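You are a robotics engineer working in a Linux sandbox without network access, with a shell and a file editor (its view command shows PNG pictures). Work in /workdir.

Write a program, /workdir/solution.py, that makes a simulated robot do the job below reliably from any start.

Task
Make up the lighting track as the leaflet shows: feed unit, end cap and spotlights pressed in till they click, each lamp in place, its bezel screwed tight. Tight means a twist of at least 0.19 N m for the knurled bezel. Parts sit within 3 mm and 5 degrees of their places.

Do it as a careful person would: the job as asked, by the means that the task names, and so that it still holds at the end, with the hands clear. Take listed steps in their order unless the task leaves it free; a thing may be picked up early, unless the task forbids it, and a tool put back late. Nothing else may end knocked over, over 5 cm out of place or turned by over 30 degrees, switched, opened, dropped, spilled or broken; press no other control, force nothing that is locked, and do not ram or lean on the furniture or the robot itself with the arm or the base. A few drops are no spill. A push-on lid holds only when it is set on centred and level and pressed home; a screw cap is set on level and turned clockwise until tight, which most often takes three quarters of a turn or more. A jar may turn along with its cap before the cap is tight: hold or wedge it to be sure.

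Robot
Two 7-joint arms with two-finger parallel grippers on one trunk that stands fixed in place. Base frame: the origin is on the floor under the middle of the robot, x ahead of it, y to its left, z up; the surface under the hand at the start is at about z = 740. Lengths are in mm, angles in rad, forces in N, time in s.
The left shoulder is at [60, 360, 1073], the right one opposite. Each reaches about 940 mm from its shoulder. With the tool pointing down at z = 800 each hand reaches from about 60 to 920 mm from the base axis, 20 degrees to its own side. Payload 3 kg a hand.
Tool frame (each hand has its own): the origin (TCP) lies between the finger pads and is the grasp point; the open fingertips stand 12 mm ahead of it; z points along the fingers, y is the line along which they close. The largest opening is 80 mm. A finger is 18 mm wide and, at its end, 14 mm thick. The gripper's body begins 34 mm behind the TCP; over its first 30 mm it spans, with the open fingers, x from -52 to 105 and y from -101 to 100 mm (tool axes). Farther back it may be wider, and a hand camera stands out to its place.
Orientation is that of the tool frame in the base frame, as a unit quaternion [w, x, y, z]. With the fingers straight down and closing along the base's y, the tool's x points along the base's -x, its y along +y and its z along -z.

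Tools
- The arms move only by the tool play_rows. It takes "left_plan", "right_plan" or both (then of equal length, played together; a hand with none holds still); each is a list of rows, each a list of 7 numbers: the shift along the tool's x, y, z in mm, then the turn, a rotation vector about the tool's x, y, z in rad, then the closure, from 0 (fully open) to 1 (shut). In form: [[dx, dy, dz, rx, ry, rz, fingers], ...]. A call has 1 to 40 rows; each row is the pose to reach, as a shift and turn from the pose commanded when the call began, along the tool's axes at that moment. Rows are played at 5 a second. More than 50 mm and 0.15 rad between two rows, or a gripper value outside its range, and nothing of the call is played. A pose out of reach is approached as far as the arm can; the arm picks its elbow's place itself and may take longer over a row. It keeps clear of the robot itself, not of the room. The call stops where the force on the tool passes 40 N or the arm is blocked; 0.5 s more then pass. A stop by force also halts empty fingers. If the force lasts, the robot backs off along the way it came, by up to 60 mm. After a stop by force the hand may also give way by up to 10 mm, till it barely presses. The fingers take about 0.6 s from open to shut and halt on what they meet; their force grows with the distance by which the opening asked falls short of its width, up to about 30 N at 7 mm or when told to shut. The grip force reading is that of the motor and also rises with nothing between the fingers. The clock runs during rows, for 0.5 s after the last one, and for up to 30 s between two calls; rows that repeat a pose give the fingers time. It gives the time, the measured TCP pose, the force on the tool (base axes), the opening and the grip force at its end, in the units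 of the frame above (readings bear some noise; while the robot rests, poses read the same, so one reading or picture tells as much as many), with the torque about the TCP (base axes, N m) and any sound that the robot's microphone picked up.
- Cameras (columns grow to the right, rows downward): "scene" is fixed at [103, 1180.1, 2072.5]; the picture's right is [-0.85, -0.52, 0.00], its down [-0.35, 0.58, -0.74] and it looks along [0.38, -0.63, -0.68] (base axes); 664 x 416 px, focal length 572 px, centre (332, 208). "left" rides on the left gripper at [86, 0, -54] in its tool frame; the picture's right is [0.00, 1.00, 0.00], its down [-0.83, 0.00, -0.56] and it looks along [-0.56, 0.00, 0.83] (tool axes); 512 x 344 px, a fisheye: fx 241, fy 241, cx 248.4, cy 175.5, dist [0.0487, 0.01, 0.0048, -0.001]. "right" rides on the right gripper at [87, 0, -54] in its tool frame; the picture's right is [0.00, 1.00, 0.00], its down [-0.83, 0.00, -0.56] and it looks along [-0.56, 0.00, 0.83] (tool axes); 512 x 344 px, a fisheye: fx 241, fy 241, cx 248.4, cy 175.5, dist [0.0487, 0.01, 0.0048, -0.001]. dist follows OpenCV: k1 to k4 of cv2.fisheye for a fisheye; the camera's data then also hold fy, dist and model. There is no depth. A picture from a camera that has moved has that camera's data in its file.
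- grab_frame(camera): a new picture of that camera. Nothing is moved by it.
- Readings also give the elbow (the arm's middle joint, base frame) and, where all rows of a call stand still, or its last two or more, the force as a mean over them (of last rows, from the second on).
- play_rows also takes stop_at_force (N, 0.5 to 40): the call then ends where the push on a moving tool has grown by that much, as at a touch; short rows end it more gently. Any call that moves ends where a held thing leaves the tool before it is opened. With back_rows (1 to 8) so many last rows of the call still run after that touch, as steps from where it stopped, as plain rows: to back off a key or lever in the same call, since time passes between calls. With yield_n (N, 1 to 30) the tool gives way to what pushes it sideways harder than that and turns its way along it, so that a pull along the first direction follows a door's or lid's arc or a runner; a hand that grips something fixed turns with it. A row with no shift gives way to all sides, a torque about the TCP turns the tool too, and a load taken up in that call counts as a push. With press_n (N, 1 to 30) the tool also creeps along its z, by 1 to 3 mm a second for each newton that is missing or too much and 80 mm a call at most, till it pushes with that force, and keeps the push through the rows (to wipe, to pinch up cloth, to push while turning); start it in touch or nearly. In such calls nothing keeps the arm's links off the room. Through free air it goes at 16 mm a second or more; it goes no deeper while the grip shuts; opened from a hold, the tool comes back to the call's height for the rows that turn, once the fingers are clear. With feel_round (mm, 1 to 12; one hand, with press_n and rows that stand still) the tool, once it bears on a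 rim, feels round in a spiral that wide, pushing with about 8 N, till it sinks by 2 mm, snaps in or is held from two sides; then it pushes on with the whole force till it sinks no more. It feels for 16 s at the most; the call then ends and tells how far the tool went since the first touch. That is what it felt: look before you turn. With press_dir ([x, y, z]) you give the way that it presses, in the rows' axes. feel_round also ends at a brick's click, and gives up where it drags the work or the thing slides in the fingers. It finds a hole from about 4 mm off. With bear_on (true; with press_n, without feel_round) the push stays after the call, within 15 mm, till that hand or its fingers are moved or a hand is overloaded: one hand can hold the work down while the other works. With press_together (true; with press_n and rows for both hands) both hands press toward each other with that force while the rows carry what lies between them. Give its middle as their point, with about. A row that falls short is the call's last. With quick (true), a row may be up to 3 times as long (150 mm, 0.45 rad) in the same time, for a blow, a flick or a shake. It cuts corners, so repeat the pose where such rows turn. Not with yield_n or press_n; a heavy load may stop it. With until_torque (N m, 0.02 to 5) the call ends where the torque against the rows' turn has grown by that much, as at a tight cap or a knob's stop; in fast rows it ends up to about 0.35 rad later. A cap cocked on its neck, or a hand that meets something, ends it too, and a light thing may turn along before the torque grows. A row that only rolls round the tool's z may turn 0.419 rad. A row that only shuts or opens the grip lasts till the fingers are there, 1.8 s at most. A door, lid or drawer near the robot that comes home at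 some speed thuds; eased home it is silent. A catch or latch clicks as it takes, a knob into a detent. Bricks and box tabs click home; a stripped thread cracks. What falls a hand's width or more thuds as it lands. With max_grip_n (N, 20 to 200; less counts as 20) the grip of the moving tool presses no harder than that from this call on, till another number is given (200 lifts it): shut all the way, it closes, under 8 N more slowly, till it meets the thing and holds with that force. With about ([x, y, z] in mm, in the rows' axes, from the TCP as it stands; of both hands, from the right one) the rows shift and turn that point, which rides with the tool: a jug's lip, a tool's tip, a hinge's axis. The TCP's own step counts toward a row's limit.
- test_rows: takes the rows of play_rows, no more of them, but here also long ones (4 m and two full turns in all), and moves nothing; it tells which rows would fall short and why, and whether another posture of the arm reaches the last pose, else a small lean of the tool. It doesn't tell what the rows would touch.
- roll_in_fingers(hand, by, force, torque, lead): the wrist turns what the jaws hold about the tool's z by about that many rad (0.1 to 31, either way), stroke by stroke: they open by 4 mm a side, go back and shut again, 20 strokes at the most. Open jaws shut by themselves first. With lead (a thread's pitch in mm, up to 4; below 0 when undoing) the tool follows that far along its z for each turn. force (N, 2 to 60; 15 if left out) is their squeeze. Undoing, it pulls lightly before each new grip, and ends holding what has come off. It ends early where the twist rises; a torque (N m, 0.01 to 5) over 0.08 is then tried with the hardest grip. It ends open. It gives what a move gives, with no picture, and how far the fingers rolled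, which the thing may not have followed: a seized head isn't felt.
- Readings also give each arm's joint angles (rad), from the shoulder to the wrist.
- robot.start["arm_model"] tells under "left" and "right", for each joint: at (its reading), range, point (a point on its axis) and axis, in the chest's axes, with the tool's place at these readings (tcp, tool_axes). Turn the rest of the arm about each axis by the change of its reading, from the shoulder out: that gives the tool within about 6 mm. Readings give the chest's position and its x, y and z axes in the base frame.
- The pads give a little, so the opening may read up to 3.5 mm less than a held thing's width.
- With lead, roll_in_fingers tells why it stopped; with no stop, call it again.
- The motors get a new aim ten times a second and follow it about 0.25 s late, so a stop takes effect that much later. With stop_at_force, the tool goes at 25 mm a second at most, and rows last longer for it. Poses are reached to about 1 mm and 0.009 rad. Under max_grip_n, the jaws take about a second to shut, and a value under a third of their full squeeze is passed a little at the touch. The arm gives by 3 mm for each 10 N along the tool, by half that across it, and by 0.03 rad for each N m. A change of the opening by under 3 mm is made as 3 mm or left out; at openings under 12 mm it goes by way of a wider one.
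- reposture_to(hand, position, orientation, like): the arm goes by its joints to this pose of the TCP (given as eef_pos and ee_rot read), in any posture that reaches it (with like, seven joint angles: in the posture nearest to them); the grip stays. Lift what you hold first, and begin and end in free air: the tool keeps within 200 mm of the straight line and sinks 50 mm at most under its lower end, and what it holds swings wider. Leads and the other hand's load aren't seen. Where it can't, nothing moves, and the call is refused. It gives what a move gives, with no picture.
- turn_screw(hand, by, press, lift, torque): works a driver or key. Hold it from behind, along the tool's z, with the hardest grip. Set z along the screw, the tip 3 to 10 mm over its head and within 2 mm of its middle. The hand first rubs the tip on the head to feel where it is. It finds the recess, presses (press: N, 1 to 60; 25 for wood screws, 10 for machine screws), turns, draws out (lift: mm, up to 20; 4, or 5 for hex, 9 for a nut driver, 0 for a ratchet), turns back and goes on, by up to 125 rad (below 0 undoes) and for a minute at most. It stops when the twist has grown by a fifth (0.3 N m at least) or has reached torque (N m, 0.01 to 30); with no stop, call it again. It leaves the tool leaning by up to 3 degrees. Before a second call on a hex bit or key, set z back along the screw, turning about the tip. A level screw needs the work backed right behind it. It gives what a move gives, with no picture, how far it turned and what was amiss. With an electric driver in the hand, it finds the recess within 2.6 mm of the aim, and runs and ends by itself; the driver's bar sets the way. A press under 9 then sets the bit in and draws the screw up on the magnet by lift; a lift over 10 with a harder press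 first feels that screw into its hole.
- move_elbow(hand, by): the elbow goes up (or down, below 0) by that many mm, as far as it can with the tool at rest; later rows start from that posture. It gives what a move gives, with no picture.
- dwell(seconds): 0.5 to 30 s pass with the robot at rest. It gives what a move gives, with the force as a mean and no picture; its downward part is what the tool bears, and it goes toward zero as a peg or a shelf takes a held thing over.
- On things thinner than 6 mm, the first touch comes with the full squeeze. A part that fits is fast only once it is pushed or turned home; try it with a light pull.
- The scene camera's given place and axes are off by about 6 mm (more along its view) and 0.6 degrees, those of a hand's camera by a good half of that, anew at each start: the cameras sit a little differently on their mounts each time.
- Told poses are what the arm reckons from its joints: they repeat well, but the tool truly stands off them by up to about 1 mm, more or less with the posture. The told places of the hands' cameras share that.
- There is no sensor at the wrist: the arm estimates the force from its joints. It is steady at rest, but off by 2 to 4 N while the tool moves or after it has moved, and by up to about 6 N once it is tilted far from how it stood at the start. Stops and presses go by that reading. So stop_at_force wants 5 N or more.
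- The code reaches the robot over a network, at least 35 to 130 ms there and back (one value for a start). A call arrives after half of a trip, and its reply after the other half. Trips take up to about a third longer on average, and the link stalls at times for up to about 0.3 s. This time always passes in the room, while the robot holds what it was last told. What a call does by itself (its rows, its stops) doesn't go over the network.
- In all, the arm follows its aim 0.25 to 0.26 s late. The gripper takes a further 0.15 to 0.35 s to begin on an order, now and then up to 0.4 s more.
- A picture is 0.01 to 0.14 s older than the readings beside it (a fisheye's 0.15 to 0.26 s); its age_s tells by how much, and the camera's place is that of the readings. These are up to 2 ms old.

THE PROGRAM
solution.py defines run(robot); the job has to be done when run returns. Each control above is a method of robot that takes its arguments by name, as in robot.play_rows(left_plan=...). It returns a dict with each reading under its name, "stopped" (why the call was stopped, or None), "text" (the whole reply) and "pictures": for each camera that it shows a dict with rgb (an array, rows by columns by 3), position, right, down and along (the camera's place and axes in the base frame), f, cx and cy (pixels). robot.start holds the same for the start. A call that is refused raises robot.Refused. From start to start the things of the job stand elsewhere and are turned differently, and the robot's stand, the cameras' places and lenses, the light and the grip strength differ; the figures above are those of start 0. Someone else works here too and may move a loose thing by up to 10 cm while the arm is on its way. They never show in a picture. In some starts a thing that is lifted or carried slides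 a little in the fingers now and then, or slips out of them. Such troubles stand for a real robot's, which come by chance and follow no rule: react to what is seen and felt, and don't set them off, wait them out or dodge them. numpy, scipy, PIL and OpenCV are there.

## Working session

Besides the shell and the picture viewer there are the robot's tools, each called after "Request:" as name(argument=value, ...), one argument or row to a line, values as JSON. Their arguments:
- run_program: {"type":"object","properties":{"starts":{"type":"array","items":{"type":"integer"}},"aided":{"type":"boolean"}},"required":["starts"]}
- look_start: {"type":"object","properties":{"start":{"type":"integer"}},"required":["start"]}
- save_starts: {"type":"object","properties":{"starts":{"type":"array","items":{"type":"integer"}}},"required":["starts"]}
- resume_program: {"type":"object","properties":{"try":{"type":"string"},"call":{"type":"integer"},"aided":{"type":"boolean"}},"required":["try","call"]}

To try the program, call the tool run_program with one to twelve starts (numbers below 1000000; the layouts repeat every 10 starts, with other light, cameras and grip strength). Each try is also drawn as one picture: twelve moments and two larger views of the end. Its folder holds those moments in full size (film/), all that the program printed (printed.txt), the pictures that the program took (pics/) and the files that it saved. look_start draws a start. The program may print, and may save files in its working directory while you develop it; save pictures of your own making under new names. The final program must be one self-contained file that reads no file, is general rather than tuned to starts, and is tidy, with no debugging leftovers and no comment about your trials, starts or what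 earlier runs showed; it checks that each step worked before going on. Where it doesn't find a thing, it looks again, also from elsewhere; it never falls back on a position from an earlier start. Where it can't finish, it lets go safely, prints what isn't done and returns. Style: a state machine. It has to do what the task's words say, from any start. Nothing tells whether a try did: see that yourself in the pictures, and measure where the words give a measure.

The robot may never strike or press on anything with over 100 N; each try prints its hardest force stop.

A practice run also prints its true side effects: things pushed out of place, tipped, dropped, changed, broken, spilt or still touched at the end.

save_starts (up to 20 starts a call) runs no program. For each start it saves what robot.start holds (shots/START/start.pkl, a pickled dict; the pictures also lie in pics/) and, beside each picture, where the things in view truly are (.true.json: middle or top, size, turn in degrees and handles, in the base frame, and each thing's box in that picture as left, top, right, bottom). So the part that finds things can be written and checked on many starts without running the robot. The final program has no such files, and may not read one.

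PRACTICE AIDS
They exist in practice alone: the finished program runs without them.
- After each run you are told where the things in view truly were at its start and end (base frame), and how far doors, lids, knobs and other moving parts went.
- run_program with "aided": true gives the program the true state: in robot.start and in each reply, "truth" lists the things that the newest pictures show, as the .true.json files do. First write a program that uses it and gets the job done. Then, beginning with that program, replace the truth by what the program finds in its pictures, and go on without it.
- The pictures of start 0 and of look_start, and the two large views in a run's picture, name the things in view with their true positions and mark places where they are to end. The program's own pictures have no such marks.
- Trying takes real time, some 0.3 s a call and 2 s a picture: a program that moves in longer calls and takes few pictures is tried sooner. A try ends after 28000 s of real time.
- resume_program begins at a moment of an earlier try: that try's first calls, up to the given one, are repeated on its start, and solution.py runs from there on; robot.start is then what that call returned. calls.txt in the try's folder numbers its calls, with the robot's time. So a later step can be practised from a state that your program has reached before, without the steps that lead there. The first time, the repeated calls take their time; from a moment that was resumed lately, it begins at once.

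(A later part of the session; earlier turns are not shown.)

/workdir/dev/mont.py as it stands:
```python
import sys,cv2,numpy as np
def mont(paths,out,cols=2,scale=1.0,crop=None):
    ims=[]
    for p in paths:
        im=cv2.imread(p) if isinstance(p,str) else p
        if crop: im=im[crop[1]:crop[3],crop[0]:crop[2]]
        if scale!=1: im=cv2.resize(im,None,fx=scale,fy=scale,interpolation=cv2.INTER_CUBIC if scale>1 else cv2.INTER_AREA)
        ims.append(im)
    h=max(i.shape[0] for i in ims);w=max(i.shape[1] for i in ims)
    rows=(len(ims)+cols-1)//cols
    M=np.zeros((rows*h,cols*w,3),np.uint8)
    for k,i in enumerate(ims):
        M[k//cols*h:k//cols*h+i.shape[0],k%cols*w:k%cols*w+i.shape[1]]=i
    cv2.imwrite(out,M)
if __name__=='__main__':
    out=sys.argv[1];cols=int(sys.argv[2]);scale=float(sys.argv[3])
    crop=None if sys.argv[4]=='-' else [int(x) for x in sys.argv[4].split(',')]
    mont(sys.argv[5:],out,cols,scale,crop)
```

```bash
cd /workdir && python3 dev/mont.py v/m1.png 2 1.4 - runs/024_start104/pics/053_left.png runs/024_start104/pics/060_left.png runs/024_start104/pics/070_left.png runs/024_start104/pics/078_left.png; ls runs/024_start108/pics | grep png | sed -n 18,32p | tr '\n' ' '; sed -n 36,64p runs/024_start108/calls.txt | tr '\n' ';'; echo; sed -n 150,235p runs/024_start102/calls.txt | tr '\n' ';'; ls runs/024_start102/pics | grep png | tail -50 | tr '\n' ' '
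```

```text
045_left.png 047_left.png 050_left.png 053_left.png 060_left.png 070_left.png 080_left.png 083_left.png 089_left.png 099_left.png 103_right.png 110_right.png 118_left.png 125_left.png 135_left.png 36 105.0 s grab_frame;37 109.0 s play_rows;38 109.2 s grab_frame;39 125.7 s play_rows;40 125.9 s grab_frame;41 126.4 s test_rows;42 127.8 s play_rows;43 129.8 s play_rows;44 131.4 s play_rows;45 134.4 s play_rows;46 134.5 s grab_frame;47 135.8 s play_rows;48 138.7 s play_rows;49 140.1 s play_rows;50 142.2 s play_rows;51 159.5 s play_rows;52 160.8 s play_rows;53 162.4 s play_rows;54 162.6 s grab_frame;55 164.9 s play_rows;56 165.9 s play_rows;57 166.9 s play_rows;58 170.2 s play_rows;59 171.5 s play_rows;60 174.5 s play_rows;61 176.6 s play_rows;62 178.7 s play_rows;63 178.8 s grab_frame;64 184.6 s play_rows;
150 428.6 s play_rows;151 428.7 s grab_frame;152 430.9 s play_rows;153 433.7 s play_rows;154 435.2 s play_rows;155 437.2 s play_rows;156 437.3 s grab_frame;157 442.6 s play_rows;158 447.4 s play_rows;159 447.4 s grab_frame;160 448.0 s test_rows;161 449.4 s play_rows;162 451.6 s play_rows;163 453.2 s play_rows;164 457.6 s play_rows;165 457.7 s grab_frame;166 460.1 s play_rows;167 461.8 s play_rows;168 462.9 s play_rows;169 465.9 s play_rows;170 467.4 s play_rows;171 469.4 s play_rows;172 469.5 s grab_frame;173 475.2 s play_rows;174 480.0 s play_rows;175 480.1 s grab_frame;176 481.9 s play_rows;177 482.0 s grab_frame;178 487.2 s play_rows;179 487.3 s grab_frame;180 492.6 s play_rows;181 496.4 s play_rows;182 496.5 s grab_frame;183 501.8 s play_rows;184 501.8 s grab_frame;185 512.4 s play_rows;186 512.5 s grab_frame;187 517.5 s play_rows;188 517.6 s grab_frame;189 523.0 s play_rows;190 526.8 s play_rows;191 526.9 s grab_frame;192 532.1 s play_rows;193 532.3 s grab_frame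;194 546.5 s play_rows;195 550.5 s play_rows;196 550.6 s grab_frame;197 551.4 s test_rows;198 552.8 s play_rows;199 555.0 s play_rows;200 556.5 s play_rows;201 559.6 s play_rows;202 559.7 s grab_frame;203 566.1 s play_rows;204 567.4 s play_rows;205 569.2 s play_rows;206 571.2 s play_rows;207 575.7 s play_rows;208 581.8 s play_rows;209 581.9 s grab_frame;210 582.1 s test_rows;211 583.5 s play_rows;212 585.7 s play_rows;213 587.3 s play_rows;214 593.3 s play_rows;215 593.4 s grab_frame;216 595.4 s play_rows;217 598.4 s play_rows;218 599.7 s play_rows;219 601.7 s play_rows;220 601.8 s grab_frame;221 609.6 s play_rows;222 609.7 s grab_frame;223 610.0 s test_rows;224 611.4 s play_rows;225 613.7 s play_rows;226 615.5 s play_rows;227 620.4 s play_rows;228 620.5 s grab_frame;229 622.9 s play_rows;230 623.9 s play_rows;231 624.9 s play_rows;232 628.8 s play_rows;233 630.1 s play_rows;234 633.1 s play_rows;235 635.1 s play_rows;132_left.png 139_left.png 142_left.png 145_left.png 147_left.png 149_left.png 153_left.png 155_left.png 158_left.png 164_left.png 172_left.png 174_left.png 181_left.png 186_left.png 189_right.png 196_right.png 203_right.png 207_left.png 209_left.png 211_left.png 214_left.png 216_left.png 219_left.png 221_left.png 224_left.png 226_left.png 230_right.png 236_right.png 244_left.png 250_left.png 255_left.png 258_left.png 264_left.png 280_left.png 283_right.png 290_right.png 297_left.png 301_right.png 304_right.png 306_right.png 309_right.png 311_right.png 314_left.png 321_left.png 333_left.png 337_right.png 343_right.png 351_left.png 357_left.png 373_left.png 
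```

View /workdir/v/m1.png

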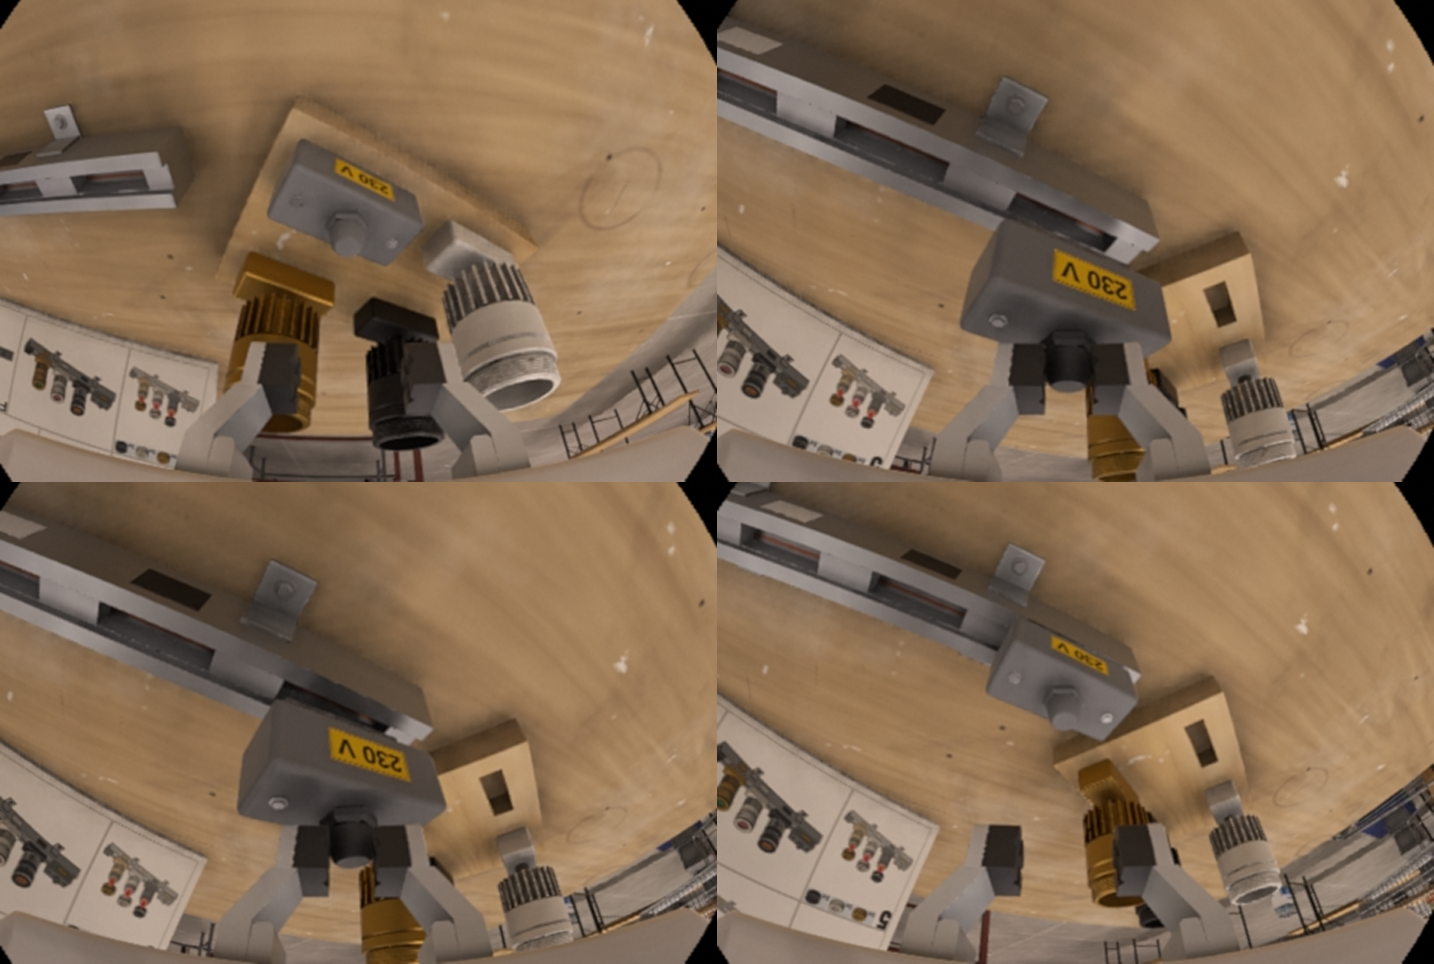

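```bash
cd /workdir && for s in 104 108; do sed -n 1,40p runs/025_start$s/log.txt | grep -A14 "APPROACH feed" | cut -c1-200; ls runs/025_start$s/pics | grep png | sed -n 20,24p | tr '\n' ' '; echo; done; python3 dev/mont.py v/m1.png 3 1.7 120,100,380,330 runs/024_start104/pics/060_left.png runs/024_start104/pics/070_left.png runs/025_start104/pics/060_left.png runs/024_start108/pics/060_left.png runs/024_start108/pics/070_left.png runs/025_start108/pics/060_left.png
```

```text
APPROACH feed unit #38 t104.9 left seat at[741.  446.8 762. ] c1.31 z46 w17.5 tilt0.16/0.16 roll-0.1/0.6 up1.00/1.00 cpu36
    judge feed unit v17 q0.80 d[1. 1. 0.] err[-0.   0.7  0. ] yaw-0.8 tilt0.0/0
  grip #41
    #43 l play [8.0] z809.4 F[-1.0, -0.8, 0.7] Mz0.03 w33.9 g0.0
    width 16.4 force 30.9 hold[ 0.3  0.1 48.6]
  carry #44
  insert #45
    fit insert v18 q0.94 d[0.7 0.9 0.1] rot[-0.1 -0.   0.4] at[725.1 151.2 739.4]
    #50 l play [6.0] z832.4 F[0.2, -1.8, -0.5] Mz0.05 w16.4 g31.8 | stopped in row 9 (left hand): the force on the tool changed by as much as was asked; the commanded pose now lies on the row's line, 
    #51 l play [6.0] z832.4 F[-0.1, -2.5, 0.0] Mz0.03 w16.4 g31.1 | stopped in row 4 (left hand): the force on the tool changed by as much as was asked; the commanded pose now lies on the row's line, 
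    #52 l play [14.0] z825.2 F[-0.8, -0.5, 8.5] Mz-0.09 w16.0 g30.7
  press #52
    #53 l play [26.0] z824.1 F[-4.6, 0.5, 3.0] Mz-0.13 w16.0 g31.2 | heard: snap | stopped in row 11 (left hand): the force on the tool changed by as much as was asked; the commanded pose now lies on 
  check #54
    fit check v19 q0.81 d[ 0.6 -0.3  0.7] rot[-0.2  0.4 -0.9] err[-0.1  1.  -0.3] yaw-0.6 tilt0.4/0
050_left.png 053_left.png 060_left.png 071_left.png 075_right.png 
APPROACH feed unit #38 t109.5 left seat at[728.  410.6 762. ] c1.30 z46 w17.5 tilt0.16/0.16 roll0.1/0.6 up1.00/1.00 cpu38
    judge feed unit v17 q0.83 d[0.6 1.1 0. ] err[1.6 0.7 0. ] yaw-0.4 tilt0.0/0
  grip #41
    #43 l play [8.0] z808.7 F[-0.2, -0.9, 0.6] Mz0.03 w33.1 g0.0
    width 16.0 force 39.3 hold[-0.2 -0.2 48.2]
  carry #44
  insert #45
    fit insert v18 q0.94 d[0.3 0.5 0.2] rot[-0. -0.  0.] at[726.1 150.1 741.3]
    #48 l play [6.0] z824.9 F[2.0, 0.8, 2.0] Mz0.08 w16.0 g38.7 | stopped in row 14 (left hand): the force on the tool changed by as much as was asked; the commanded pose now lies on the row's line, a
    #49 l play [6.0] z824.8 F[2.5, -1.2, 2.0] Mz0.12 w16.0 g39.0 | stopped in row 3 (left hand): the force on the tool changed by as much as was asked; the commanded pose now lies on the row's line, a
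  press #49
    #50 l play [26.0] z824.1 F[-3.4, 0.9, 2.5] Mz-0.04 w16.0 g39.0 | heard: snap | stopped in row 10 (left hand): the force on the tool changed by as much as was asked; the commanded pose now lies on 
  check #51
    fit check v19 q0.80 d[-0.4  0.   0.1] rot[-0.1  0.4 -0.5] err[0.7 0.2 1.3] yaw-0.5 tilt0.2/0
APPROACH end cap #53 t148.7 left seat at[832.5  90.8 755. ] c0.77 z16 w30.6 tilt0.16/0.16 roll-0.1/0.5 up1.00/1.00 cpu41
050_left.png 053_left.png 060_left.png 068_left.png 071_left.png 
```

View /workdir/v/m1.png

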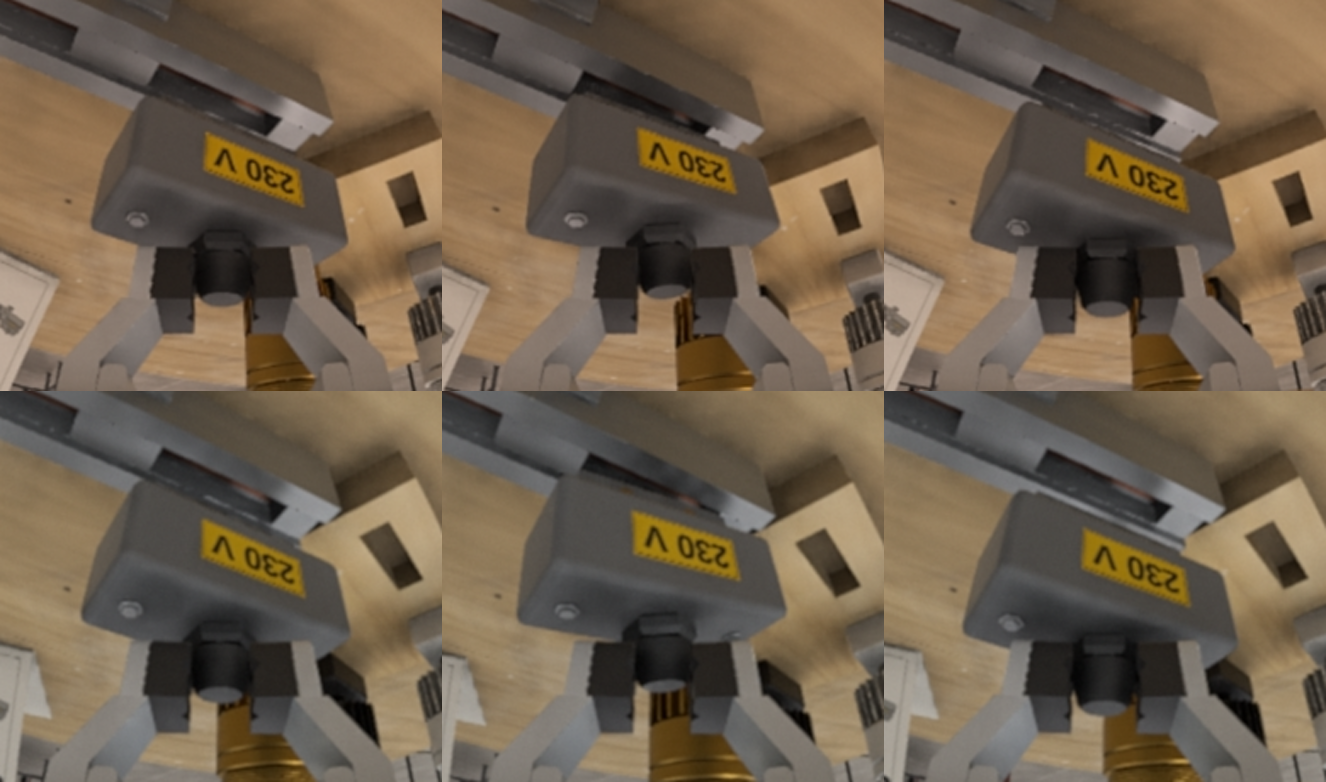

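```bash
cd /workdir && P=runs/024_start102/pics; python3 dev/mont.py v/m1.png 3 1.0 - $P/196_right.png $P/203_right.png $P/207_left.png $P/209_left.png $P/214_left.png $P/219_left.png; grep -n "APPROACH green lamp" -A12 runs/025_start102/log.txt | cut -c1-220; cat src/30_vision.py | sed -n 1,140p
```

```text
103:APPROACH green lamp #145 t378.0 right seat at[ 698.7 -107.   740. ] c0.02 z26 w38.0 tilt0.00/0.01 roll0.0/-0.0 up1.00/1.00 cpu89
104-    judge green lamp v37 q0.93 d[ 0.7 -0.6  0. ] err[-0.6  1.3 -0.2] tilt0.0/0
105-  grip #149
106-    #151 r play [8.0] z765.9 F[0.0, 1.7, -0.5] Mz0.19 w53.9 g0.0
107-    width 37.1 force 38.8 hold[ 0.2 -0.1 25.7]
108-  carry #152
109-  insert #153
110-    held v38 q0.93 d[-0.1  0.3 -0.2] rot[-0.1 -0.2 -0. ] err[-0.3  1.2  0.2] tilt1.4/1
111-    fit insert v38 q0.92 d[ 0.8 -0.3  0.4] rot[-0.1  0.  -0.3] err[ 0.1  1.1 -0.5] yaw-0.5 tilt0.8/0
112-    #156 r play [6.0] z893.6 F[0.5, 0.3, 0.1] Mz0.11 w37.1 g38.3
113-  check #157
114-    fit check v39 q0.94 d[ 0.5 -0.4  0.2] rot[-0. -0.  0.] err[ 0.   1.2 -0.5] tilt0.8/0
115-APPROACH pink lamp #159 t407.2 right [ 600.1 -140. ] at[ 661.1 -251.5  740. ] c1.63 z26 w38.0 tilt0.00/0.00 roll-0.0/0.0 up1.00/1.00 cpu92
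# ---------------------------------------------------------------------------- vision

# The colours of things on which a colour may show, in their shade or their shine.
ALIKE = {"white": ("white", "grey"),
         "grey": ("white", "grey", "black"),
         "black": ("black", "grey", "white", "gold", "wood")}
LENS_FIELD = 1.08                   # rad from its axis within which the fisheye gives a picture


def ramp(value, off, on):
    return np.clip((value - off) / (on - off), 0, 1)


def best_of(fits):
    """Of some (pose, score, ...) the one with the highest score."""
    return max(fits, key=lambda fit: fit[1], default=(None, 0.0))


def told_camera(picture):
    axes = np.array([picture["right"], picture["down"], picture["along"]], float).T
    return frame(picture["position"], Rotation.from_matrix(axes).as_matrix())


class View:
    """One picture of a hand camera, with the arm that took it."""

    def __init__(self, picture, arm):
        self.arm, self.tool, self.opening = arm, arm.pose, arm.opening
        self.told = told_camera(picture)
        self.focal = np.array([picture["f"], picture["fy"]])
        self.middle = np.array([picture["cx"], picture["cy"]])
        self.bend = np.r_[np.asarray(picture["dist"], float)[::-1], 1.0]
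        self.rgb = cv2.GaussianBlur(picture["rgb"].astype(np.float32), (0, 0), 0.6)
        self.size = np.array(self.rgb.shape[1::-1])
        grey = self.rgb.mean(2, keepdims=True)
        self.contrast = grey + 2 * cv2.GaussianBlur(self.rgb - grey, (0, 0), 0.8)
        self.colours = None

    # -- geometry

    @property
    def camera(self):
        return self.told @ self.arm.mount_error

    @property
    def eye(self):
        return self.camera[:3, 3]

    def project(self, points, camera=None):
        q = apply(inv(self.camera if camera is None else camera), points)
        radius = np.hypot(q[..., 0], q[..., 1]) + 1e-9
        angle = np.minimum(np.arctan2(radius, q[..., 2]), 1.5)
        return self.middle + self.focal * q[..., :2] * (angle * np.polyval(self.bend, angle ** 2) / radius)[..., None]

    def rays(self, pixels):
        q = (pixels - self.middle) / self.focal
        radius = norm(q, axis=1) + 1e-9
        table = np.linspace(0, 1.5, 300)
        angle = np.interp(radius, table * np.polyval(self.bend, table ** 2), table)
        return np.c_[q * (np.sin(angle) / radius)[:, None], np.cos(angle)] @ self.camera[:3, :3].T

    def on_plane(self, pixels, z):
        rays = self.rays(pixels)
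        return self.eye + rays * ((z - self.eye[2]) / np.minimum(rays[:, 2], -1e-3))[:, None]

    def covers(self, pixels, border=4):
        inside = ((pixels >= border) & (pixels < self.size - 1 - border)).all(-1)
        return inside & (norm((pixels - self.middle) / self.focal, axis=-1) < LENS_FIELD)

    def hand_depth(self, rays):
        return cast(PALM.solids[:1] + fingers(self.opening).solids, self.tool, self.eye, rays, 2.5)

    def shows(self, points, others=()):
        """Which points are in the picture and not behind the hand or other things."""
        rays = points - self.eye
        seen = self.covers(self.project(points)) & (self.hand_depth(rays) > 1)
        for thing in others:
            seen &= cast(thing.shape.solids, thing.pose, self.eye, rays, -0.3) > 0.995
        return seen

    def sample(self, image, pixels):
        """The image's values at the nearest pixels; 0 outside the picture."""
        at = np.clip(np.round(pixels).astype(int), 0, self.size - 1)
        return np.where(self.covers(pixels, 0), image[at[..., 1], at[..., 0]], 0)

    # -- colours

    def colour(self, name):
        """How well each pixel has a colour, from -1 to 1, judged against the table's wood."""
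        if self.colours is None:
            self.colours = self.sort_colours()
        return 2 * self.colours[name] - 1

    def sort_colours(self):
        pixels = grid(np.arange(0, self.size[0], 5), np.arange(0, self.size[1], 5))
        on_table = self.on_plane(pixels, TABLE)
        pixels = pixels[self.shows(on_table) & in_workspace(on_table, 70)]
        logs = np.log(cv2.GaussianBlur(self.rgb, (0, 0), 0.7) + 8)
        wood = logs[pixels[:, 1], pixels[:, 0]] if len(pixels) > 20 else logs[::5, ::5].reshape(-1, 3)
        warmth = wood[:, 0] - wood[:, 2]
        likely = (warmth > 0.22) & (warmth < 0.7)
        logs = logs - np.median(wood[likely] if likely.sum() > 20 else wood, 0)
        light, red, blue = logs.mean(2), logs[..., 0] - logs[..., 1], logs[..., 2] - logs[..., 1]
        tint = red + 0.25 * blue
        plain = ramp(np.abs(red + 0.5 * blue), 0.2, 0.12)
        neutral = ramp(blue, 0.07, 0.14) * plain
        return {"green": ramp(tint, -0.2, -0.4),
                "pink": ramp(tint, 0.12, 0.26) * ramp(blue, 0.0, 0.12),
                "orange": ramp(tint, 0.07, 0.14) * ramp(blue, -0.05, -0.2),
                "gold": ramp(blue, -0.1, -0.24) * ramp(np.abs(tint), 0.14, 0.08),
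                "white": neutral * ramp(light, -0.75, -0.4),
                "grey": neutral * ramp(light, -1.2, -0.9) * ramp(light, 0.35, 0.15),
                "black": np.maximum(neutral * ramp(light, -0.35, -0.55),
                                    ramp(light, -0.8, -1.1) * ramp(blue, -0.2, -0.05) * plain),
                "metal": ramp(blue, 0.04, 0.11) * plain,
                "wood": ramp(np.abs(blue), 0.16, 0.1) * ramp(np.abs(red), 0.14, 0.08) * ramp(light, -0.7, -0.5)}

    # -- edges

    def edges_of(self, shape, T, others):
        """The model's edge points that can be seen, with their pixels and the normals there."""
        edges = shape.edges(apply(inv(T), self.eye))
        points = apply(T, edges[:, :3])
        seen = self.shows(points, others) & (cast(shape.solids, T, self.eye, points - self.eye, -0.3) > 1)
        pixels = self.project(points[seen])
        along = self.project(apply(T, edges[seen, :3] + 0.5 * edges[seen, 3:])) - pixels
        along /= norm(along, axis=1, keepdims=True) + 1e-9
        return edges[seen, :3], pixels, along[:, ::-1] * [-1, 1]

    def nearest_edges(self, pixels, normals, reach):
        """The offset along each normal to the likeliest edge within reach, and its strength."""
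        steps = np.arange(-reach - 1, reach + 1.01, 0.5)
        spots = pixels[:, None] + steps[:, None] * normals[:, None]
        along = (normals[:, ::-1] * [-1, 1])[:, None]
        profile = np.mean([cv2.remap(self.contrast, (spots + k * along).astype(np.float32), None, cv2.INTER_CUBIC)
                           for k in (-1.5, 0, 1.5)], 0)
        slope = np.sqrt(((profile[:, 2:] - profile[:, :-2]) ** 2).mean(2))
        before, at, after = slope[:, :-2], slope[:, 1:-1], slope[:, 2:]
        offset = steps[2:-2] + 0.25 * (before - after) / np.minimum(before - 2 * at + after, -1e-9)
        strength = at * ((at >= before) & (at > after)) / (profile[:, 2:-2].mean(2) + 25)
```

View /workdir/v/m1.png

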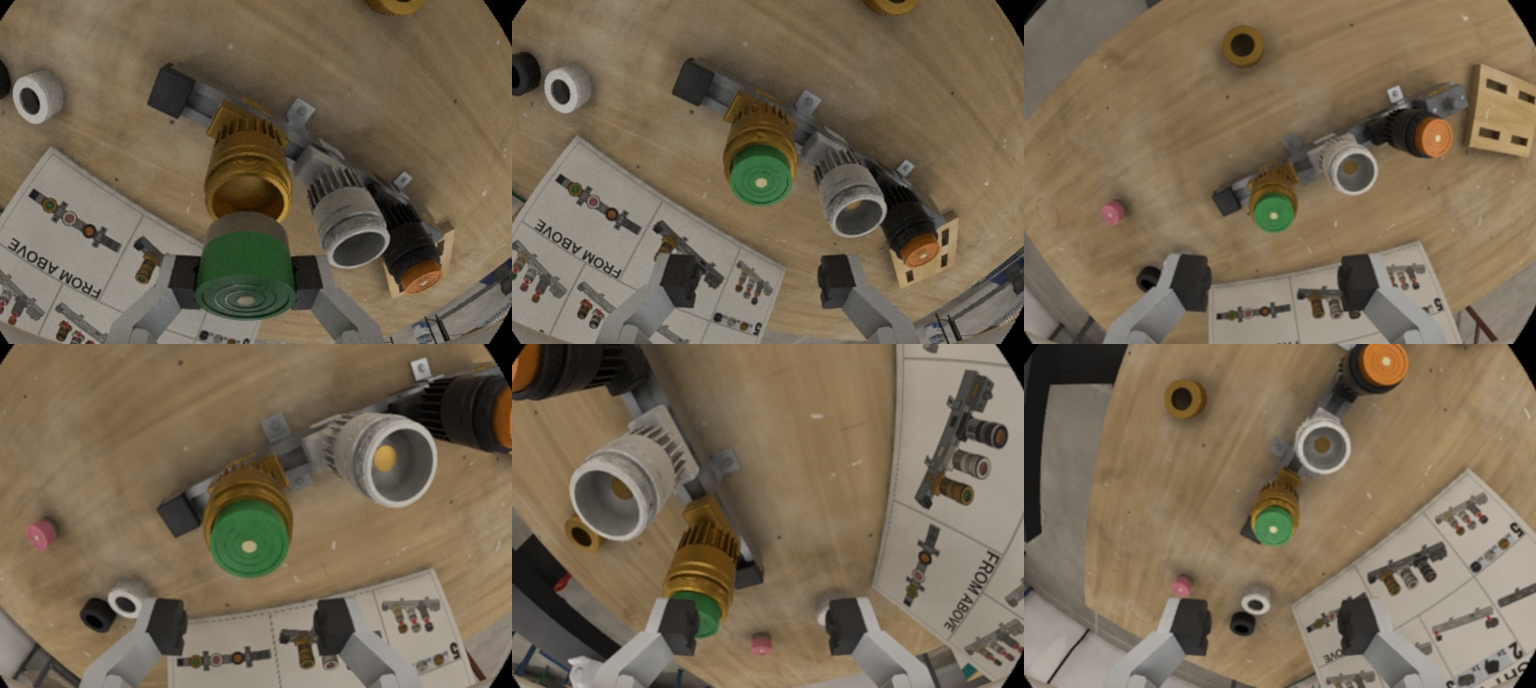

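Request:
run_program(
  starts=[1110,2211,3312,4413,5514,6615,7716,8817,9918,11019,12120,13226],
  aided=false,
)

```text
start 1110: the program ran to its end; ended at 927 s after 294 calls; force stops 0; side effects: none; picture: runs/026_start1110/film.png
truly, at the start (base frame, mm): lamp module middle [658.0, -232.0, 756.0], turned -94.0 degrees; lamp module middle [677.0, -299.0, 756.0], turned -120.0 degrees; lamp module middle [612.0, -39.0, 756.0], turned -120.0 degrees; track feed unit middle [815.0, 389.0, 778.0], turned -90.0 degrees; track end cap middle [697.0, -73.0, 754.0], turned -115.0 degrees; spotlight body middle [901.0, 485.0, 806.0], turned -90.0 degrees; knurled bezel middle [786.0, -325.0, 754.0], turned -93.0 degrees; spotlight body middle [815.0, 485.0, 806.0], turned -90.0 degrees; knurled bezel middle [758.0, -174.0, 754.0], turned -96.0 degrees; spotlight body middle [901.0, 389.0, 806.0], turned -90.0 degrees; knurled bezel middle [877.0, 16.0, 754.0], turned -73.0 degrees
truly, at the end (base frame, mm): lamp module middle [725.0, 215.0, 876.0], turned -58.0 degrees; lamp module middle [725.0, 125.0, 876.0], turned -47.0 degrees; lamp module middle [726.0, 35.0, 876.0], turned -130.0 degrees; track feed unit middle [725.0, 305.0, 792.0], turned -90.0 degrees; track end cap middle [725.0, -40.0, 774.0], turned -90.0 degrees; spotlight body middle [725.0, 215.0, 820.0], turned -90.0 degrees; knurled bezel middle [725.0, 215.0, 883.0], turned -39.0 degrees; spotlight body middle [725.0, 125.0, 820.0], turned -90.0 degrees; knurled bezel middle [725.0, 125.0, 883.0], turned -81.0 degrees; spotlight body middle [725.0, 35.0, 820.0], turned -90.0 degrees; knurled bezel middle [725.0, 35.0, 883.0], turned 85.0 degrees
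The track is made up.

start 2211: the program ran to its end; ended at 1031 s after 325 calls; force stops 0; side effects: none; picture: runs/026_start2211/film.png
truly, at the start (base frame, mm): lamp module middle [594.0, -140.0, 756.0], turned -64.0 degrees; lamp module middle [701.0, -229.0, 756.0], turned -83.0 degrees; lamp module middle [675.0, -68.0, 756.0], turned -63.0 degrees; track feed unit middle [684.0, 442.0, 778.0], turned -70.0 degrees; track end cap middle [841.0, -5.0, 754.0], turned -113.0 degrees; spotlight body middle [731.0, 562.0, 806.0], turned -70.0 degrees; knurled bezel middle [729.0, -318.0, 754.0], turned -88.0 degrees; spotlight body middle [651.0, 532.0, 806.0], turned -70.0 degrees; knurled bezel middle [703.0, -146.0, 754.0], turned -74.0 degrees; spotlight body middle [765.0, 472.0, 806.0], turned -70.0 degrees; knurled bezel middle [808.0, -136.0, 754.0], turned -75.0 degrees
truly, at the end (base frame, mm): lamp module middle [725.0, 215.0, 876.0], turned -34.0 degrees; lamp module middle [724.0, 125.0, 876.0], turned -68.0 degrees; lamp module middle [726.0, 35.0, 876.0], turned -92.0 degrees; track feed unit middle [725.0, 305.0, 792.0], turned -90.0 degrees; track end cap middle [725.0, -40.0, 774.0], turned -90.0 degrees; spotlight body middle [725.0, 215.0, 820.0], turned -90.0 degrees; knurled bezel middle [725.0, 215.0, 883.0], turned -55.0 degrees; spotlight body middle [725.0, 125.0, 820.0], turned -90.0 degrees; knurled bezel middle [725.0, 125.0, 883.0], turned -58.0 degrees; spotlight body middle [725.0, 35.0, 820.0], turned -90.0 degrees; knurled bezel middle [725.0, 35.0, 883.0], turned -60.0 degrees; slotted block middle [708.0, 502.0, 751.0], turned -70.0 degrees
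feed unit: it is stuck 9 mm over its seat
feed unit: it doesn't click
black spotlight: it isn't where it was
The track is made up.

start 3312: the program ran to its end; ended at 1131 s after 363 calls; force stops 0; side effects: none; picture: runs/026_start3312/film.png
truly, at the start (base frame, mm): lamp module middle [599.0, -76.0, 756.0], turned -105.0 degrees; lamp module middle [661.0, -252.0, 756.0], turned -56.0 degrees; lamp module middle [700.0, -109.0, 756.0], turned -71.0 degrees; track feed unit middle [750.0, 460.0, 778.0], turned -120.0 degrees; track end cap middle [808.0, 42.0, 754.0], turned -103.0 degrees; spotlight body middle [872.0, 500.0, 806.0], turned -120.0 degrees; knurled bezel middle [818.0, -285.0, 754.0], turned -116.0 degrees; spotlight body middle [798.0, 543.0, 806.0], turned -120.0 degrees; knurled bezel middle [807.0, -197.0, 754.0], turned -107.0 degrees; spotlight body middle [824.0, 417.0, 806.0], turned -120.0 degrees; knurled bezel middle [801.0, -80.0, 754.0], turned -90.0 degrees
truly, at the end (base frame, mm): lamp module middle [726.0, 215.0, 876.0], turned -81.0 degrees; lamp module middle [725.0, 125.0, 876.0], turned -14.0 degrees; lamp module middle [725.0, 35.0, 876.0], turned -65.0 degrees; track feed unit middle [725.0, 305.0, 792.0], turned -90.0 degrees; track end cap middle [725.0, -40.0, 774.0], turned -90.0 degrees; spotlight body middle [725.0, 215.0, 820.0], turned -90.0 degrees; knurled bezel middle [725.0, 215.0, 883.0], turned 163.0 degrees; spotlight body middle [725.0, 125.0, 820.0], turned -90.0 degrees; knurled bezel middle [725.0, 125.0, 883.0], turned -92.0 degrees; spotlight body middle [725.0, 35.0, 820.0], turned -90.0 degrees; knurled bezel middle [725.0, 35.0, 883.0], turned -52.0 degrees
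black bezel: it has slipped out of the fingers
black bezel: it has slipped out of the fingers
The track is made up.

start 4413: the program ran to its end; ended at 805 s after 266 calls; force stops 0; side effects: none; picture: runs/026_start4413/film.png
truly, at the start (base frame, mm): lamp module middle [647.0, -26.0, 756.0], turned -82.0 degrees; lamp module middle [667.0, -141.0, 756.0], turned -62.0 degrees; lamp module middle [725.0, -48.0, 756.0], turned -76.0 degrees; track feed unit middle [681.0, 528.0, 778.0], turned -53.0 degrees; track end cap middle [809.0, 129.0, 754.0], turned -83.0 degrees; spotlight body middle [692.0, 657.0, 806.0], turned -53.0 degrees; knurled bezel middle [808.0, -204.0, 754.0], turned -79.0 degrees; spotlight body middle [623.0, 605.0, 806.0], turned -53.0 degrees; knurled bezel middle [803.0, -100.0, 754.0], turned -59.0 degrees; spotlight body middle [750.0, 580.0, 806.0], turned -53.0 degrees; knurled bezel middle [817.0, -5.0, 754.0], turned -88.0 degrees
truly, at the end (base frame, mm): lamp module middle [726.0, 315.0, 876.0], turned -63.0 degrees; lamp module middle [725.0, 225.0, 876.0], turned -40.0 degrees; lamp module middle [725.0, 134.0, 876.0], turned -68.0 degrees; track feed unit middle [725.0, 405.0, 792.0], turned -90.0 degrees; track end cap middle [725.0, 60.0, 774.0], turned -90.0 degrees; spotlight body middle [725.0, 315.0, 820.0], turned -90.0 degrees; knurled bezel middle [725.0, 315.0, 883.0], turned -52.0 degrees; spotlight body middle [725.0, 225.0, 820.0], turned -89.0 degrees; knurled bezel middle [725.0, 225.0, 883.0], turned -51.0 degrees; spotlight body middle [725.0, 135.0, 820.0], turned -90.0 degrees; knurled bezel middle [725.0, 135.0, 883.0], turned -101.0 degrees; slotted block middle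 [687.0, 592.0, 751.0], turned -53.0 degrees
The track is made up.

start 5514: the program ran to its end; ended at 854 s after 279 calls; force stops 0; side effects: none; picture: runs/026_start5514/film.png
truly, at the start (base frame, mm): lamp module middle [615.0, -78.0, 756.0], turned -121.0 degrees; lamp module middle [651.0, -289.0, 756.0], turned -58.0 degrees; lamp module middle [713.0, -145.0, 756.0], turned -112.0 degrees; track feed unit middle [742.0, 447.0, 778.0], turned -119.0 degrees; track end cap middle [671.0, -2.0, 754.0], turned -87.0 degrees; spotlight body middle [864.0, 488.0, 806.0], turned -119.0 degrees; knurled bezel middle [773.0, -267.0, 754.0], turned -91.0 degrees; spotlight body middle [789.0, 531.0, 806.0], turned -119.0 degrees; knurled bezel middle [805.0, -181.0, 754.0], turned -94.0 degrees; spotlight body middle [817.0, 405.0, 806.0], turned -119.0 degrees; knurled bezel middle [809.0, -102.0, 754.0], turned -103.0 degrees
truly, at the end (base frame, mm): lamp module middle [725.0, 215.0, 876.0], turned -98.0 degrees; lamp module middle [725.0, 125.0, 876.0], turned -20.0 degrees; lamp module middle [725.0, 34.0, 876.0], turned -103.0 degrees; track feed unit middle [725.0, 305.0, 792.0], turned -90.0 degrees; track end cap middle [725.0, -40.0, 774.0], turned -91.0 degrees; spotlight body middle [725.0, 215.0, 820.0], turned -90.0 degrees; knurled bezel middle [725.0, 215.0, 883.0], turned -61.0 degrees; spotlight body middle [725.0, 125.0, 820.0], turned -90.0 degrees; knurled bezel middle [725.0, 125.0, 883.0], turned -79.0 degrees; spotlight body middle [725.0, 35.0, 820.0], turned -90.0 degrees; knurled bezel middle [725.0, 35.0, 883.0], turned -117.0 degrees
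The track is made up.

start 6615: the program ran to its end; ended at 1120 s after 356 calls; force stops 0; side effects: none; picture: runs/026_start6615/film.png
truly, at the start (base frame, mm): lamp module middle [666.0, -199.0, 756.0], turned -71.0 degrees; lamp module middle [731.0, -237.0, 756.0], turned -101.0 degrees; lamp module middle [623.0, -106.0, 756.0], turned -127.0 degrees; track feed unit middle [616.0, 475.0, 778.0], turned -106.0 degrees; track end cap middle [814.0, 90.0, 754.0], turned -82.0 degrees; spotlight body middle [724.0, 545.0, 806.0], turned -106.0 degrees; knurled bezel middle [840.0, -265.0, 754.0], turned -87.0 degrees; spotlight body middle [642.0, 568.0, 806.0], turned -106.0 degrees; knurled bezel middle [804.0, -187.0, 754.0], turned -97.0 degrees; spotlight body middle [698.0, 452.0, 806.0], turned -106.0 degrees; knurled bezel middle [815.0, -88.0, 754.0], turned -70.0 degrees
truly, at the end (base frame, mm): lamp module middle [725.0, 215.0, 876.0], turned -35.0 degrees; lamp module middle [725.0, 125.0, 876.0], turned -64.0 degrees; lamp module middle [726.0, 35.0, 876.0], turned -113.0 degrees; track feed unit middle [725.0, 305.0, 792.0], turned -90.0 degrees; track end cap middle [725.0, -40.0, 774.0], turned -90.0 degrees; spotlight body middle [725.0, 215.0, 820.0], turned -91.0 degrees; knurled bezel middle [725.0, 215.0, 883.0], turned -65.0 degrees; spotlight body middle [725.0, 125.0, 820.0], turned -90.0 degrees; knurled bezel middle [725.0, 125.0, 883.0], turned -50.0 degrees; spotlight body middle [725.0, 35.0, 820.0], turned -90.0 degrees; knurled bezel middle [725.0, 35.0, 883.0], turned -30.0 degrees; slotted block middle [670.0, 510.0, 751.0], turned -106.0 degrees
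feed unit: it has slipped out of the fingers
gold spotlight: it has slipped out of the fingers
gold bezel: it has slipped out of the fingers
The track is made up.

start 7716: the program ran to its end; ended at 749 s after 244 calls; force stops 0; side effects: none; picture: runs/026_start7716/film.png
truly, at the start (base frame, mm): lamp module middle [645.0, 10.0, 756.0], turned -118.0 degrees; lamp module middle [666.0, -77.0, 756.0], turned -74.0 degrees; lamp module middle [586.0, 95.0, 756.0], turned -86.0 degrees; track feed unit middle [567.0, 597.0, 778.0], turned -123.0 degrees; track end cap middle [676.0, 127.0, 754.0], turned -68.0 degrees; spotlight body middle [692.0, 630.0, 806.0], turned -123.0 degrees; knurled bezel middle [802.0, -107.0, 754.0], turned -107.0 degrees; spotlight body middle [620.0, 677.0, 806.0], turned -123.0 degrees; knurled bezel middle [743.0, -12.0, 754.0], turned -58.0 degrees; spotlight body middle [639.0, 550.0, 806.0], turned -123.0 degrees; knurled bezel middle [904.0, 196.0, 754.0], turned -115.0 degrees; slotted block middle [630.0, 614.0, 751.0], turned -123.0 degrees
truly, at the end (base frame, mm): lamp module middle [726.0, 415.0, 876.0], turned -80.0 degrees; lamp module middle [725.0, 325.0, 876.0], turned -36.0 degrees; lamp module middle [724.0, 234.0, 876.0], turned -63.0 degrees; track feed unit middle [725.0, 505.0, 792.0], turned -90.0 degrees; track end cap middle [725.0, 160.0, 774.0], turned -90.0 degrees; spotlight body middle [725.0, 415.0, 820.0], turned -90.0 degrees; knurled bezel middle [725.0, 415.0, 883.0], turned -32.0 degrees; spotlight body middle [725.0, 325.0, 820.0], turned -90.0 degrees; knurled bezel middle [725.0, 325.0, 883.0], turned -64.0 degrees; spotlight body middle [725.0,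 235.0, 820.0], turned -90.0 degrees; knurled bezel middle [725.0, 235.0, 883.0], turned -112.0 degrees; slotted block middle [630.0, 614.0, 751.0], turned -123.0 degrees
The track is made up.

start 8817: the program ran to its end; ended at 977 s after 320 calls; force stops 0; side effects: none; picture: runs/026_start8817/film.png
truly, at the start (base frame, mm): lamp module middle [607.0, -138.0, 756.0], turned -53.0 degrees; lamp module middle [601.0, -281.0, 756.0], turned -68.0 degrees; lamp module middle [681.0, -122.0, 756.0], turned -66.0 degrees; track feed unit middle [822.0, 433.0, 778.0], turned -105.0 degrees; track end cap middle [823.0, 5.0, 754.0], turned -103.0 degrees; spotlight body middle [931.0, 503.0, 806.0], turned -105.0 degrees; knurled bezel middle [799.0, -312.0, 754.0], turned -71.0 degrees; spotlight body middle [848.0, 526.0, 806.0], turned -105.0 degrees; knurled bezel middle [757.0, -213.0, 754.0], turned -71.0 degrees; spotlight body middle [905.0, 410.0, 806.0], turned -105.0 degrees; knurled bezel middle [767.0, -92.0, 754.0], turned -78.0 degrees
truly, at the end (base frame, mm): lamp module middle [724.0, 215.0, 876.0], turned -22.0 degrees; lamp module middle [725.0, 125.0, 876.0], turned -31.0 degrees; lamp module middle [726.0, 34.0, 876.0], turned -59.0 degrees; track feed unit middle [725.0, 305.0, 792.0], turned -90.0 degrees; track end cap middle [725.0, -40.0, 774.0], turned -89.0 degrees; spotlight body middle [725.0, 215.0, 820.0], turned -90.0 degrees; knurled bezel middle [725.0, 215.0, 883.0], turned -17.0 degrees; spotlight body middle [725.0, 125.0, 820.0], turned -89.0 degrees; knurled bezel middle [725.0, 125.0, 883.0], turned -50.0 degrees; spotlight body middle [725.0, 35.0, 820.0], turned -90.0 degrees;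 knurled bezel middle [725.0, 35.0, 883.0], turned -9.0 degrees
white bezel: it has slipped out of the fingers
white bezel: it has slipped out of the fingers
The track is made up.

start 9918: the program ran to its end; ended at 929 s after 295 calls; force stops 0; side effects: none; picture: runs/026_start9918/film.png
truly, at the start (base frame, mm): lamp module middle [685.0, -201.0, 756.0], turned -66.0 degrees; lamp module middle [658.0, -278.0, 756.0], turned -70.0 degrees; lamp module middle [610.0, -134.0, 756.0], turned -73.0 degrees; track feed unit middle [727.0, 411.0, 778.0], turned -111.0 degrees; track end cap middle [830.0, 89.0, 754.0], turned -115.0 degrees; spotlight body middle [842.0, 470.0, 806.0], turned -111.0 degrees; knurled bezel middle [911.0, -151.0, 754.0], turned -127.0 degrees; spotlight body middle [761.0, 501.0, 806.0], turned -111.0 degrees; knurled bezel middle [798.0, -221.0, 754.0], turned -85.0 degrees; spotlight body middle [807.0, 380.0, 806.0], turned -111.0 degrees; knurled bezel middle [794.0, -100.0, 754.0], turned -64.0 degrees
truly, at the end (base frame, mm): lamp module middle [725.0, 214.0, 876.0], turned -28.0 degrees; lamp module middle [724.0, 125.0, 876.0], turned -32.0 degrees; lamp module middle [725.0, 35.0, 876.0], turned -65.0 degrees; track feed unit middle [725.0, 305.0, 792.0], turned -90.0 degrees; track end cap middle [725.0, -40.0, 774.0], turned -90.0 degrees; spotlight body middle [725.0, 215.0, 820.0], turned -90.0 degrees; knurled bezel middle [725.0, 215.0, 883.0], turned 151.0 degrees; spotlight body middle [725.0, 125.0, 820.0], turned -90.0 degrees; knurled bezel middle [725.0, 125.0, 883.0], turned -54.0 degrees; spotlight body middle [725.0, 35.0, 820.0], turned -90.0 degrees; knurled bezel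 middle [725.0, 35.0, 883.0], turned -42.0 degrees
The track is made up.

start 11019: the program ran to its end; ended at 869 s after 273 calls; force stops 0; side effects: none; picture: runs/026_start11019/film.png
truly, at the start (base frame, mm): lamp module middle [694.0, -201.0, 756.0], turned -115.0 degrees; lamp module middle [614.0, -170.0, 756.0], turned -80.0 degrees; lamp module middle [586.0, -102.0, 756.0], turned -76.0 degrees; track feed unit middle [819.0, 336.0, 778.0], turned -59.0 degrees; track end cap middle [819.0, 120.0, 754.0], turned -109.0 degrees; spotlight body middle [844.0, 463.0, 806.0], turned -59.0 degrees; knurled bezel middle [881.0, -234.0, 754.0], turned -115.0 degrees; spotlight body middle [770.0, 419.0, 806.0], turned -59.0 degrees; knurled bezel middle [767.0, -237.0, 754.0], turned -88.0 degrees; spotlight body middle [893.0, 380.0, 806.0], turned -59.0 degrees; knurled bezel middle [776.0, -128.0, 754.0], turned -90.0 degrees
truly, at the end (base frame, mm): lamp module middle [726.0, 215.0, 876.0], turned -77.0 degrees; lamp module middle [725.0, 125.0, 876.0], turned -57.0 degrees; lamp module middle [726.0, 35.0, 876.0], turned -61.0 degrees; track feed unit middle [725.0, 305.0, 792.0], turned -90.0 degrees; track end cap middle [725.0, -40.0, 774.0], turned -90.0 degrees; spotlight body middle [725.0, 215.0, 820.0], turned -90.0 degrees; knurled bezel middle [725.0, 215.0, 883.0], turned -93.0 degrees; spotlight body middle [725.0, 125.0, 820.0], turned -90.0 degrees; knurled bezel middle [725.0, 125.0, 883.0], turned -65.0 degrees; spotlight body middle [725.0, 35.0, 820.0], turned -90.0 degrees; knurled bezel middle [725.0, 35.0, 883.0], turned -45.0 degrees
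The track is made up.

start 12120: the program ran to its end; ended at 926 s after 301 calls; force stops 0; side effects: none; picture: runs/026_start12120/film.png
truly, at the start (base frame, mm): lamp module middle [658.0, -233.0, 756.0], turned -94.0 degrees; lamp module middle [677.0, -299.0, 756.0], turned -120.0 degrees; lamp module middle [612.0, -40.0, 756.0], turned -120.0 degrees; track feed unit middle [815.0, 389.0, 778.0], turned -90.0 degrees; track end cap middle [697.0, -73.0, 754.0], turned -115.0 degrees; spotlight body middle [901.0, 484.0, 806.0], turned -90.0 degrees; knurled bezel middle [786.0, -325.0, 754.0], turned -93.0 degrees; spotlight body middle [815.0, 485.0, 806.0], turned -90.0 degrees; knurled bezel middle [758.0, -174.0, 754.0], turned -96.0 degrees; spotlight body middle [901.0, 388.0, 806.0], turned -90.0 degrees; knurled bezel middle [877.0, 16.0, 754.0], turned -73.0 degrees
truly, at the end (base frame, mm): lamp module middle [726.0, 214.0, 876.0], turned -53.0 degrees; lamp module middle [724.0, 124.0, 876.0], turned -46.0 degrees; lamp module middle [725.0, 35.0, 876.0], turned -119.0 degrees; track feed unit middle [725.0, 305.0, 792.0], turned -90.0 degrees; track end cap middle [725.0, -40.0, 774.0], turned -90.0 degrees; spotlight body middle [725.0, 215.0, 820.0], turned -90.0 degrees; knurled bezel middle [725.0, 215.0, 883.0], turned -39.0 degrees; spotlight body middle [725.0, 125.0, 820.0], turned -90.0 degrees; knurled bezel middle [725.0, 125.0, 883.0], turned -81.0 degrees; spotlight body middle [725.0, 35.0, 820.0], turned -90.0 degrees; knurled bezel middle [725.0, 35.0, 883.0], turned 110.0 degrees
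orange lamp: the fingers closed to 0 mm
The track is made up.

start 13226: the program ran to its end; ended at 787 s after 254 calls; force stops 0; side effects: none; picture: runs/026_start13226/film.png
truly, at the start (base frame, mm): lamp module middle [645.0, 10.0, 756.0], turned -118.0 degrees; lamp module middle [666.0, -77.0, 756.0], turned -74.0 degrees; lamp module middle [586.0, 95.0, 756.0], turned -86.0 degrees; track feed unit middle [567.0, 597.0, 778.0], turned -123.0 degrees; track end cap middle [676.0, 127.0, 754.0], turned -68.0 degrees; spotlight body middle [692.0, 630.0, 806.0], turned -123.0 degrees; knurled bezel middle [802.0, -107.0, 754.0], turned -107.0 degrees; spotlight body middle [620.0, 677.0, 806.0], turned -123.0 degrees; knurled bezel middle [743.0, -12.0, 754.0], turned -58.0 degrees; spotlight body middle [639.0, 550.0, 806.0], turned -123.0 degrees; knurled bezel middle [904.0, 196.0, 754.0], turned -115.0 degrees
truly, at the end (base frame, mm): lamp module middle [725.0, 415.0, 876.0], turned -81.0 degrees; lamp module middle [725.0, 325.0, 876.0], turned -36.0 degrees; lamp module middle [726.0, 235.0, 876.0], turned -64.0 degrees; track feed unit middle [725.0, 505.0, 792.0], turned -90.0 degrees; track end cap middle [725.0, 160.0, 774.0], turned -90.0 degrees; spotlight body middle [725.0, 415.0, 820.0], turned -90.0 degrees; knurled bezel middle [725.0, 415.0, 883.0], turned -24.0 degrees; spotlight body middle [725.0, 325.0, 820.0], turned -90.0 degrees; knurled bezel middle [725.0, 325.0, 883.0], turned -56.0 degrees; spotlight body middle [725.0, 235.0, 820.0], turned -90.0 degrees; knurled bezel middle [725.0, 235.0, 883.0], turned -112.0 degrees; slotted block middle [630.0, 614.0, 751.0], turned -123.0 degrees
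The track is made up.
```

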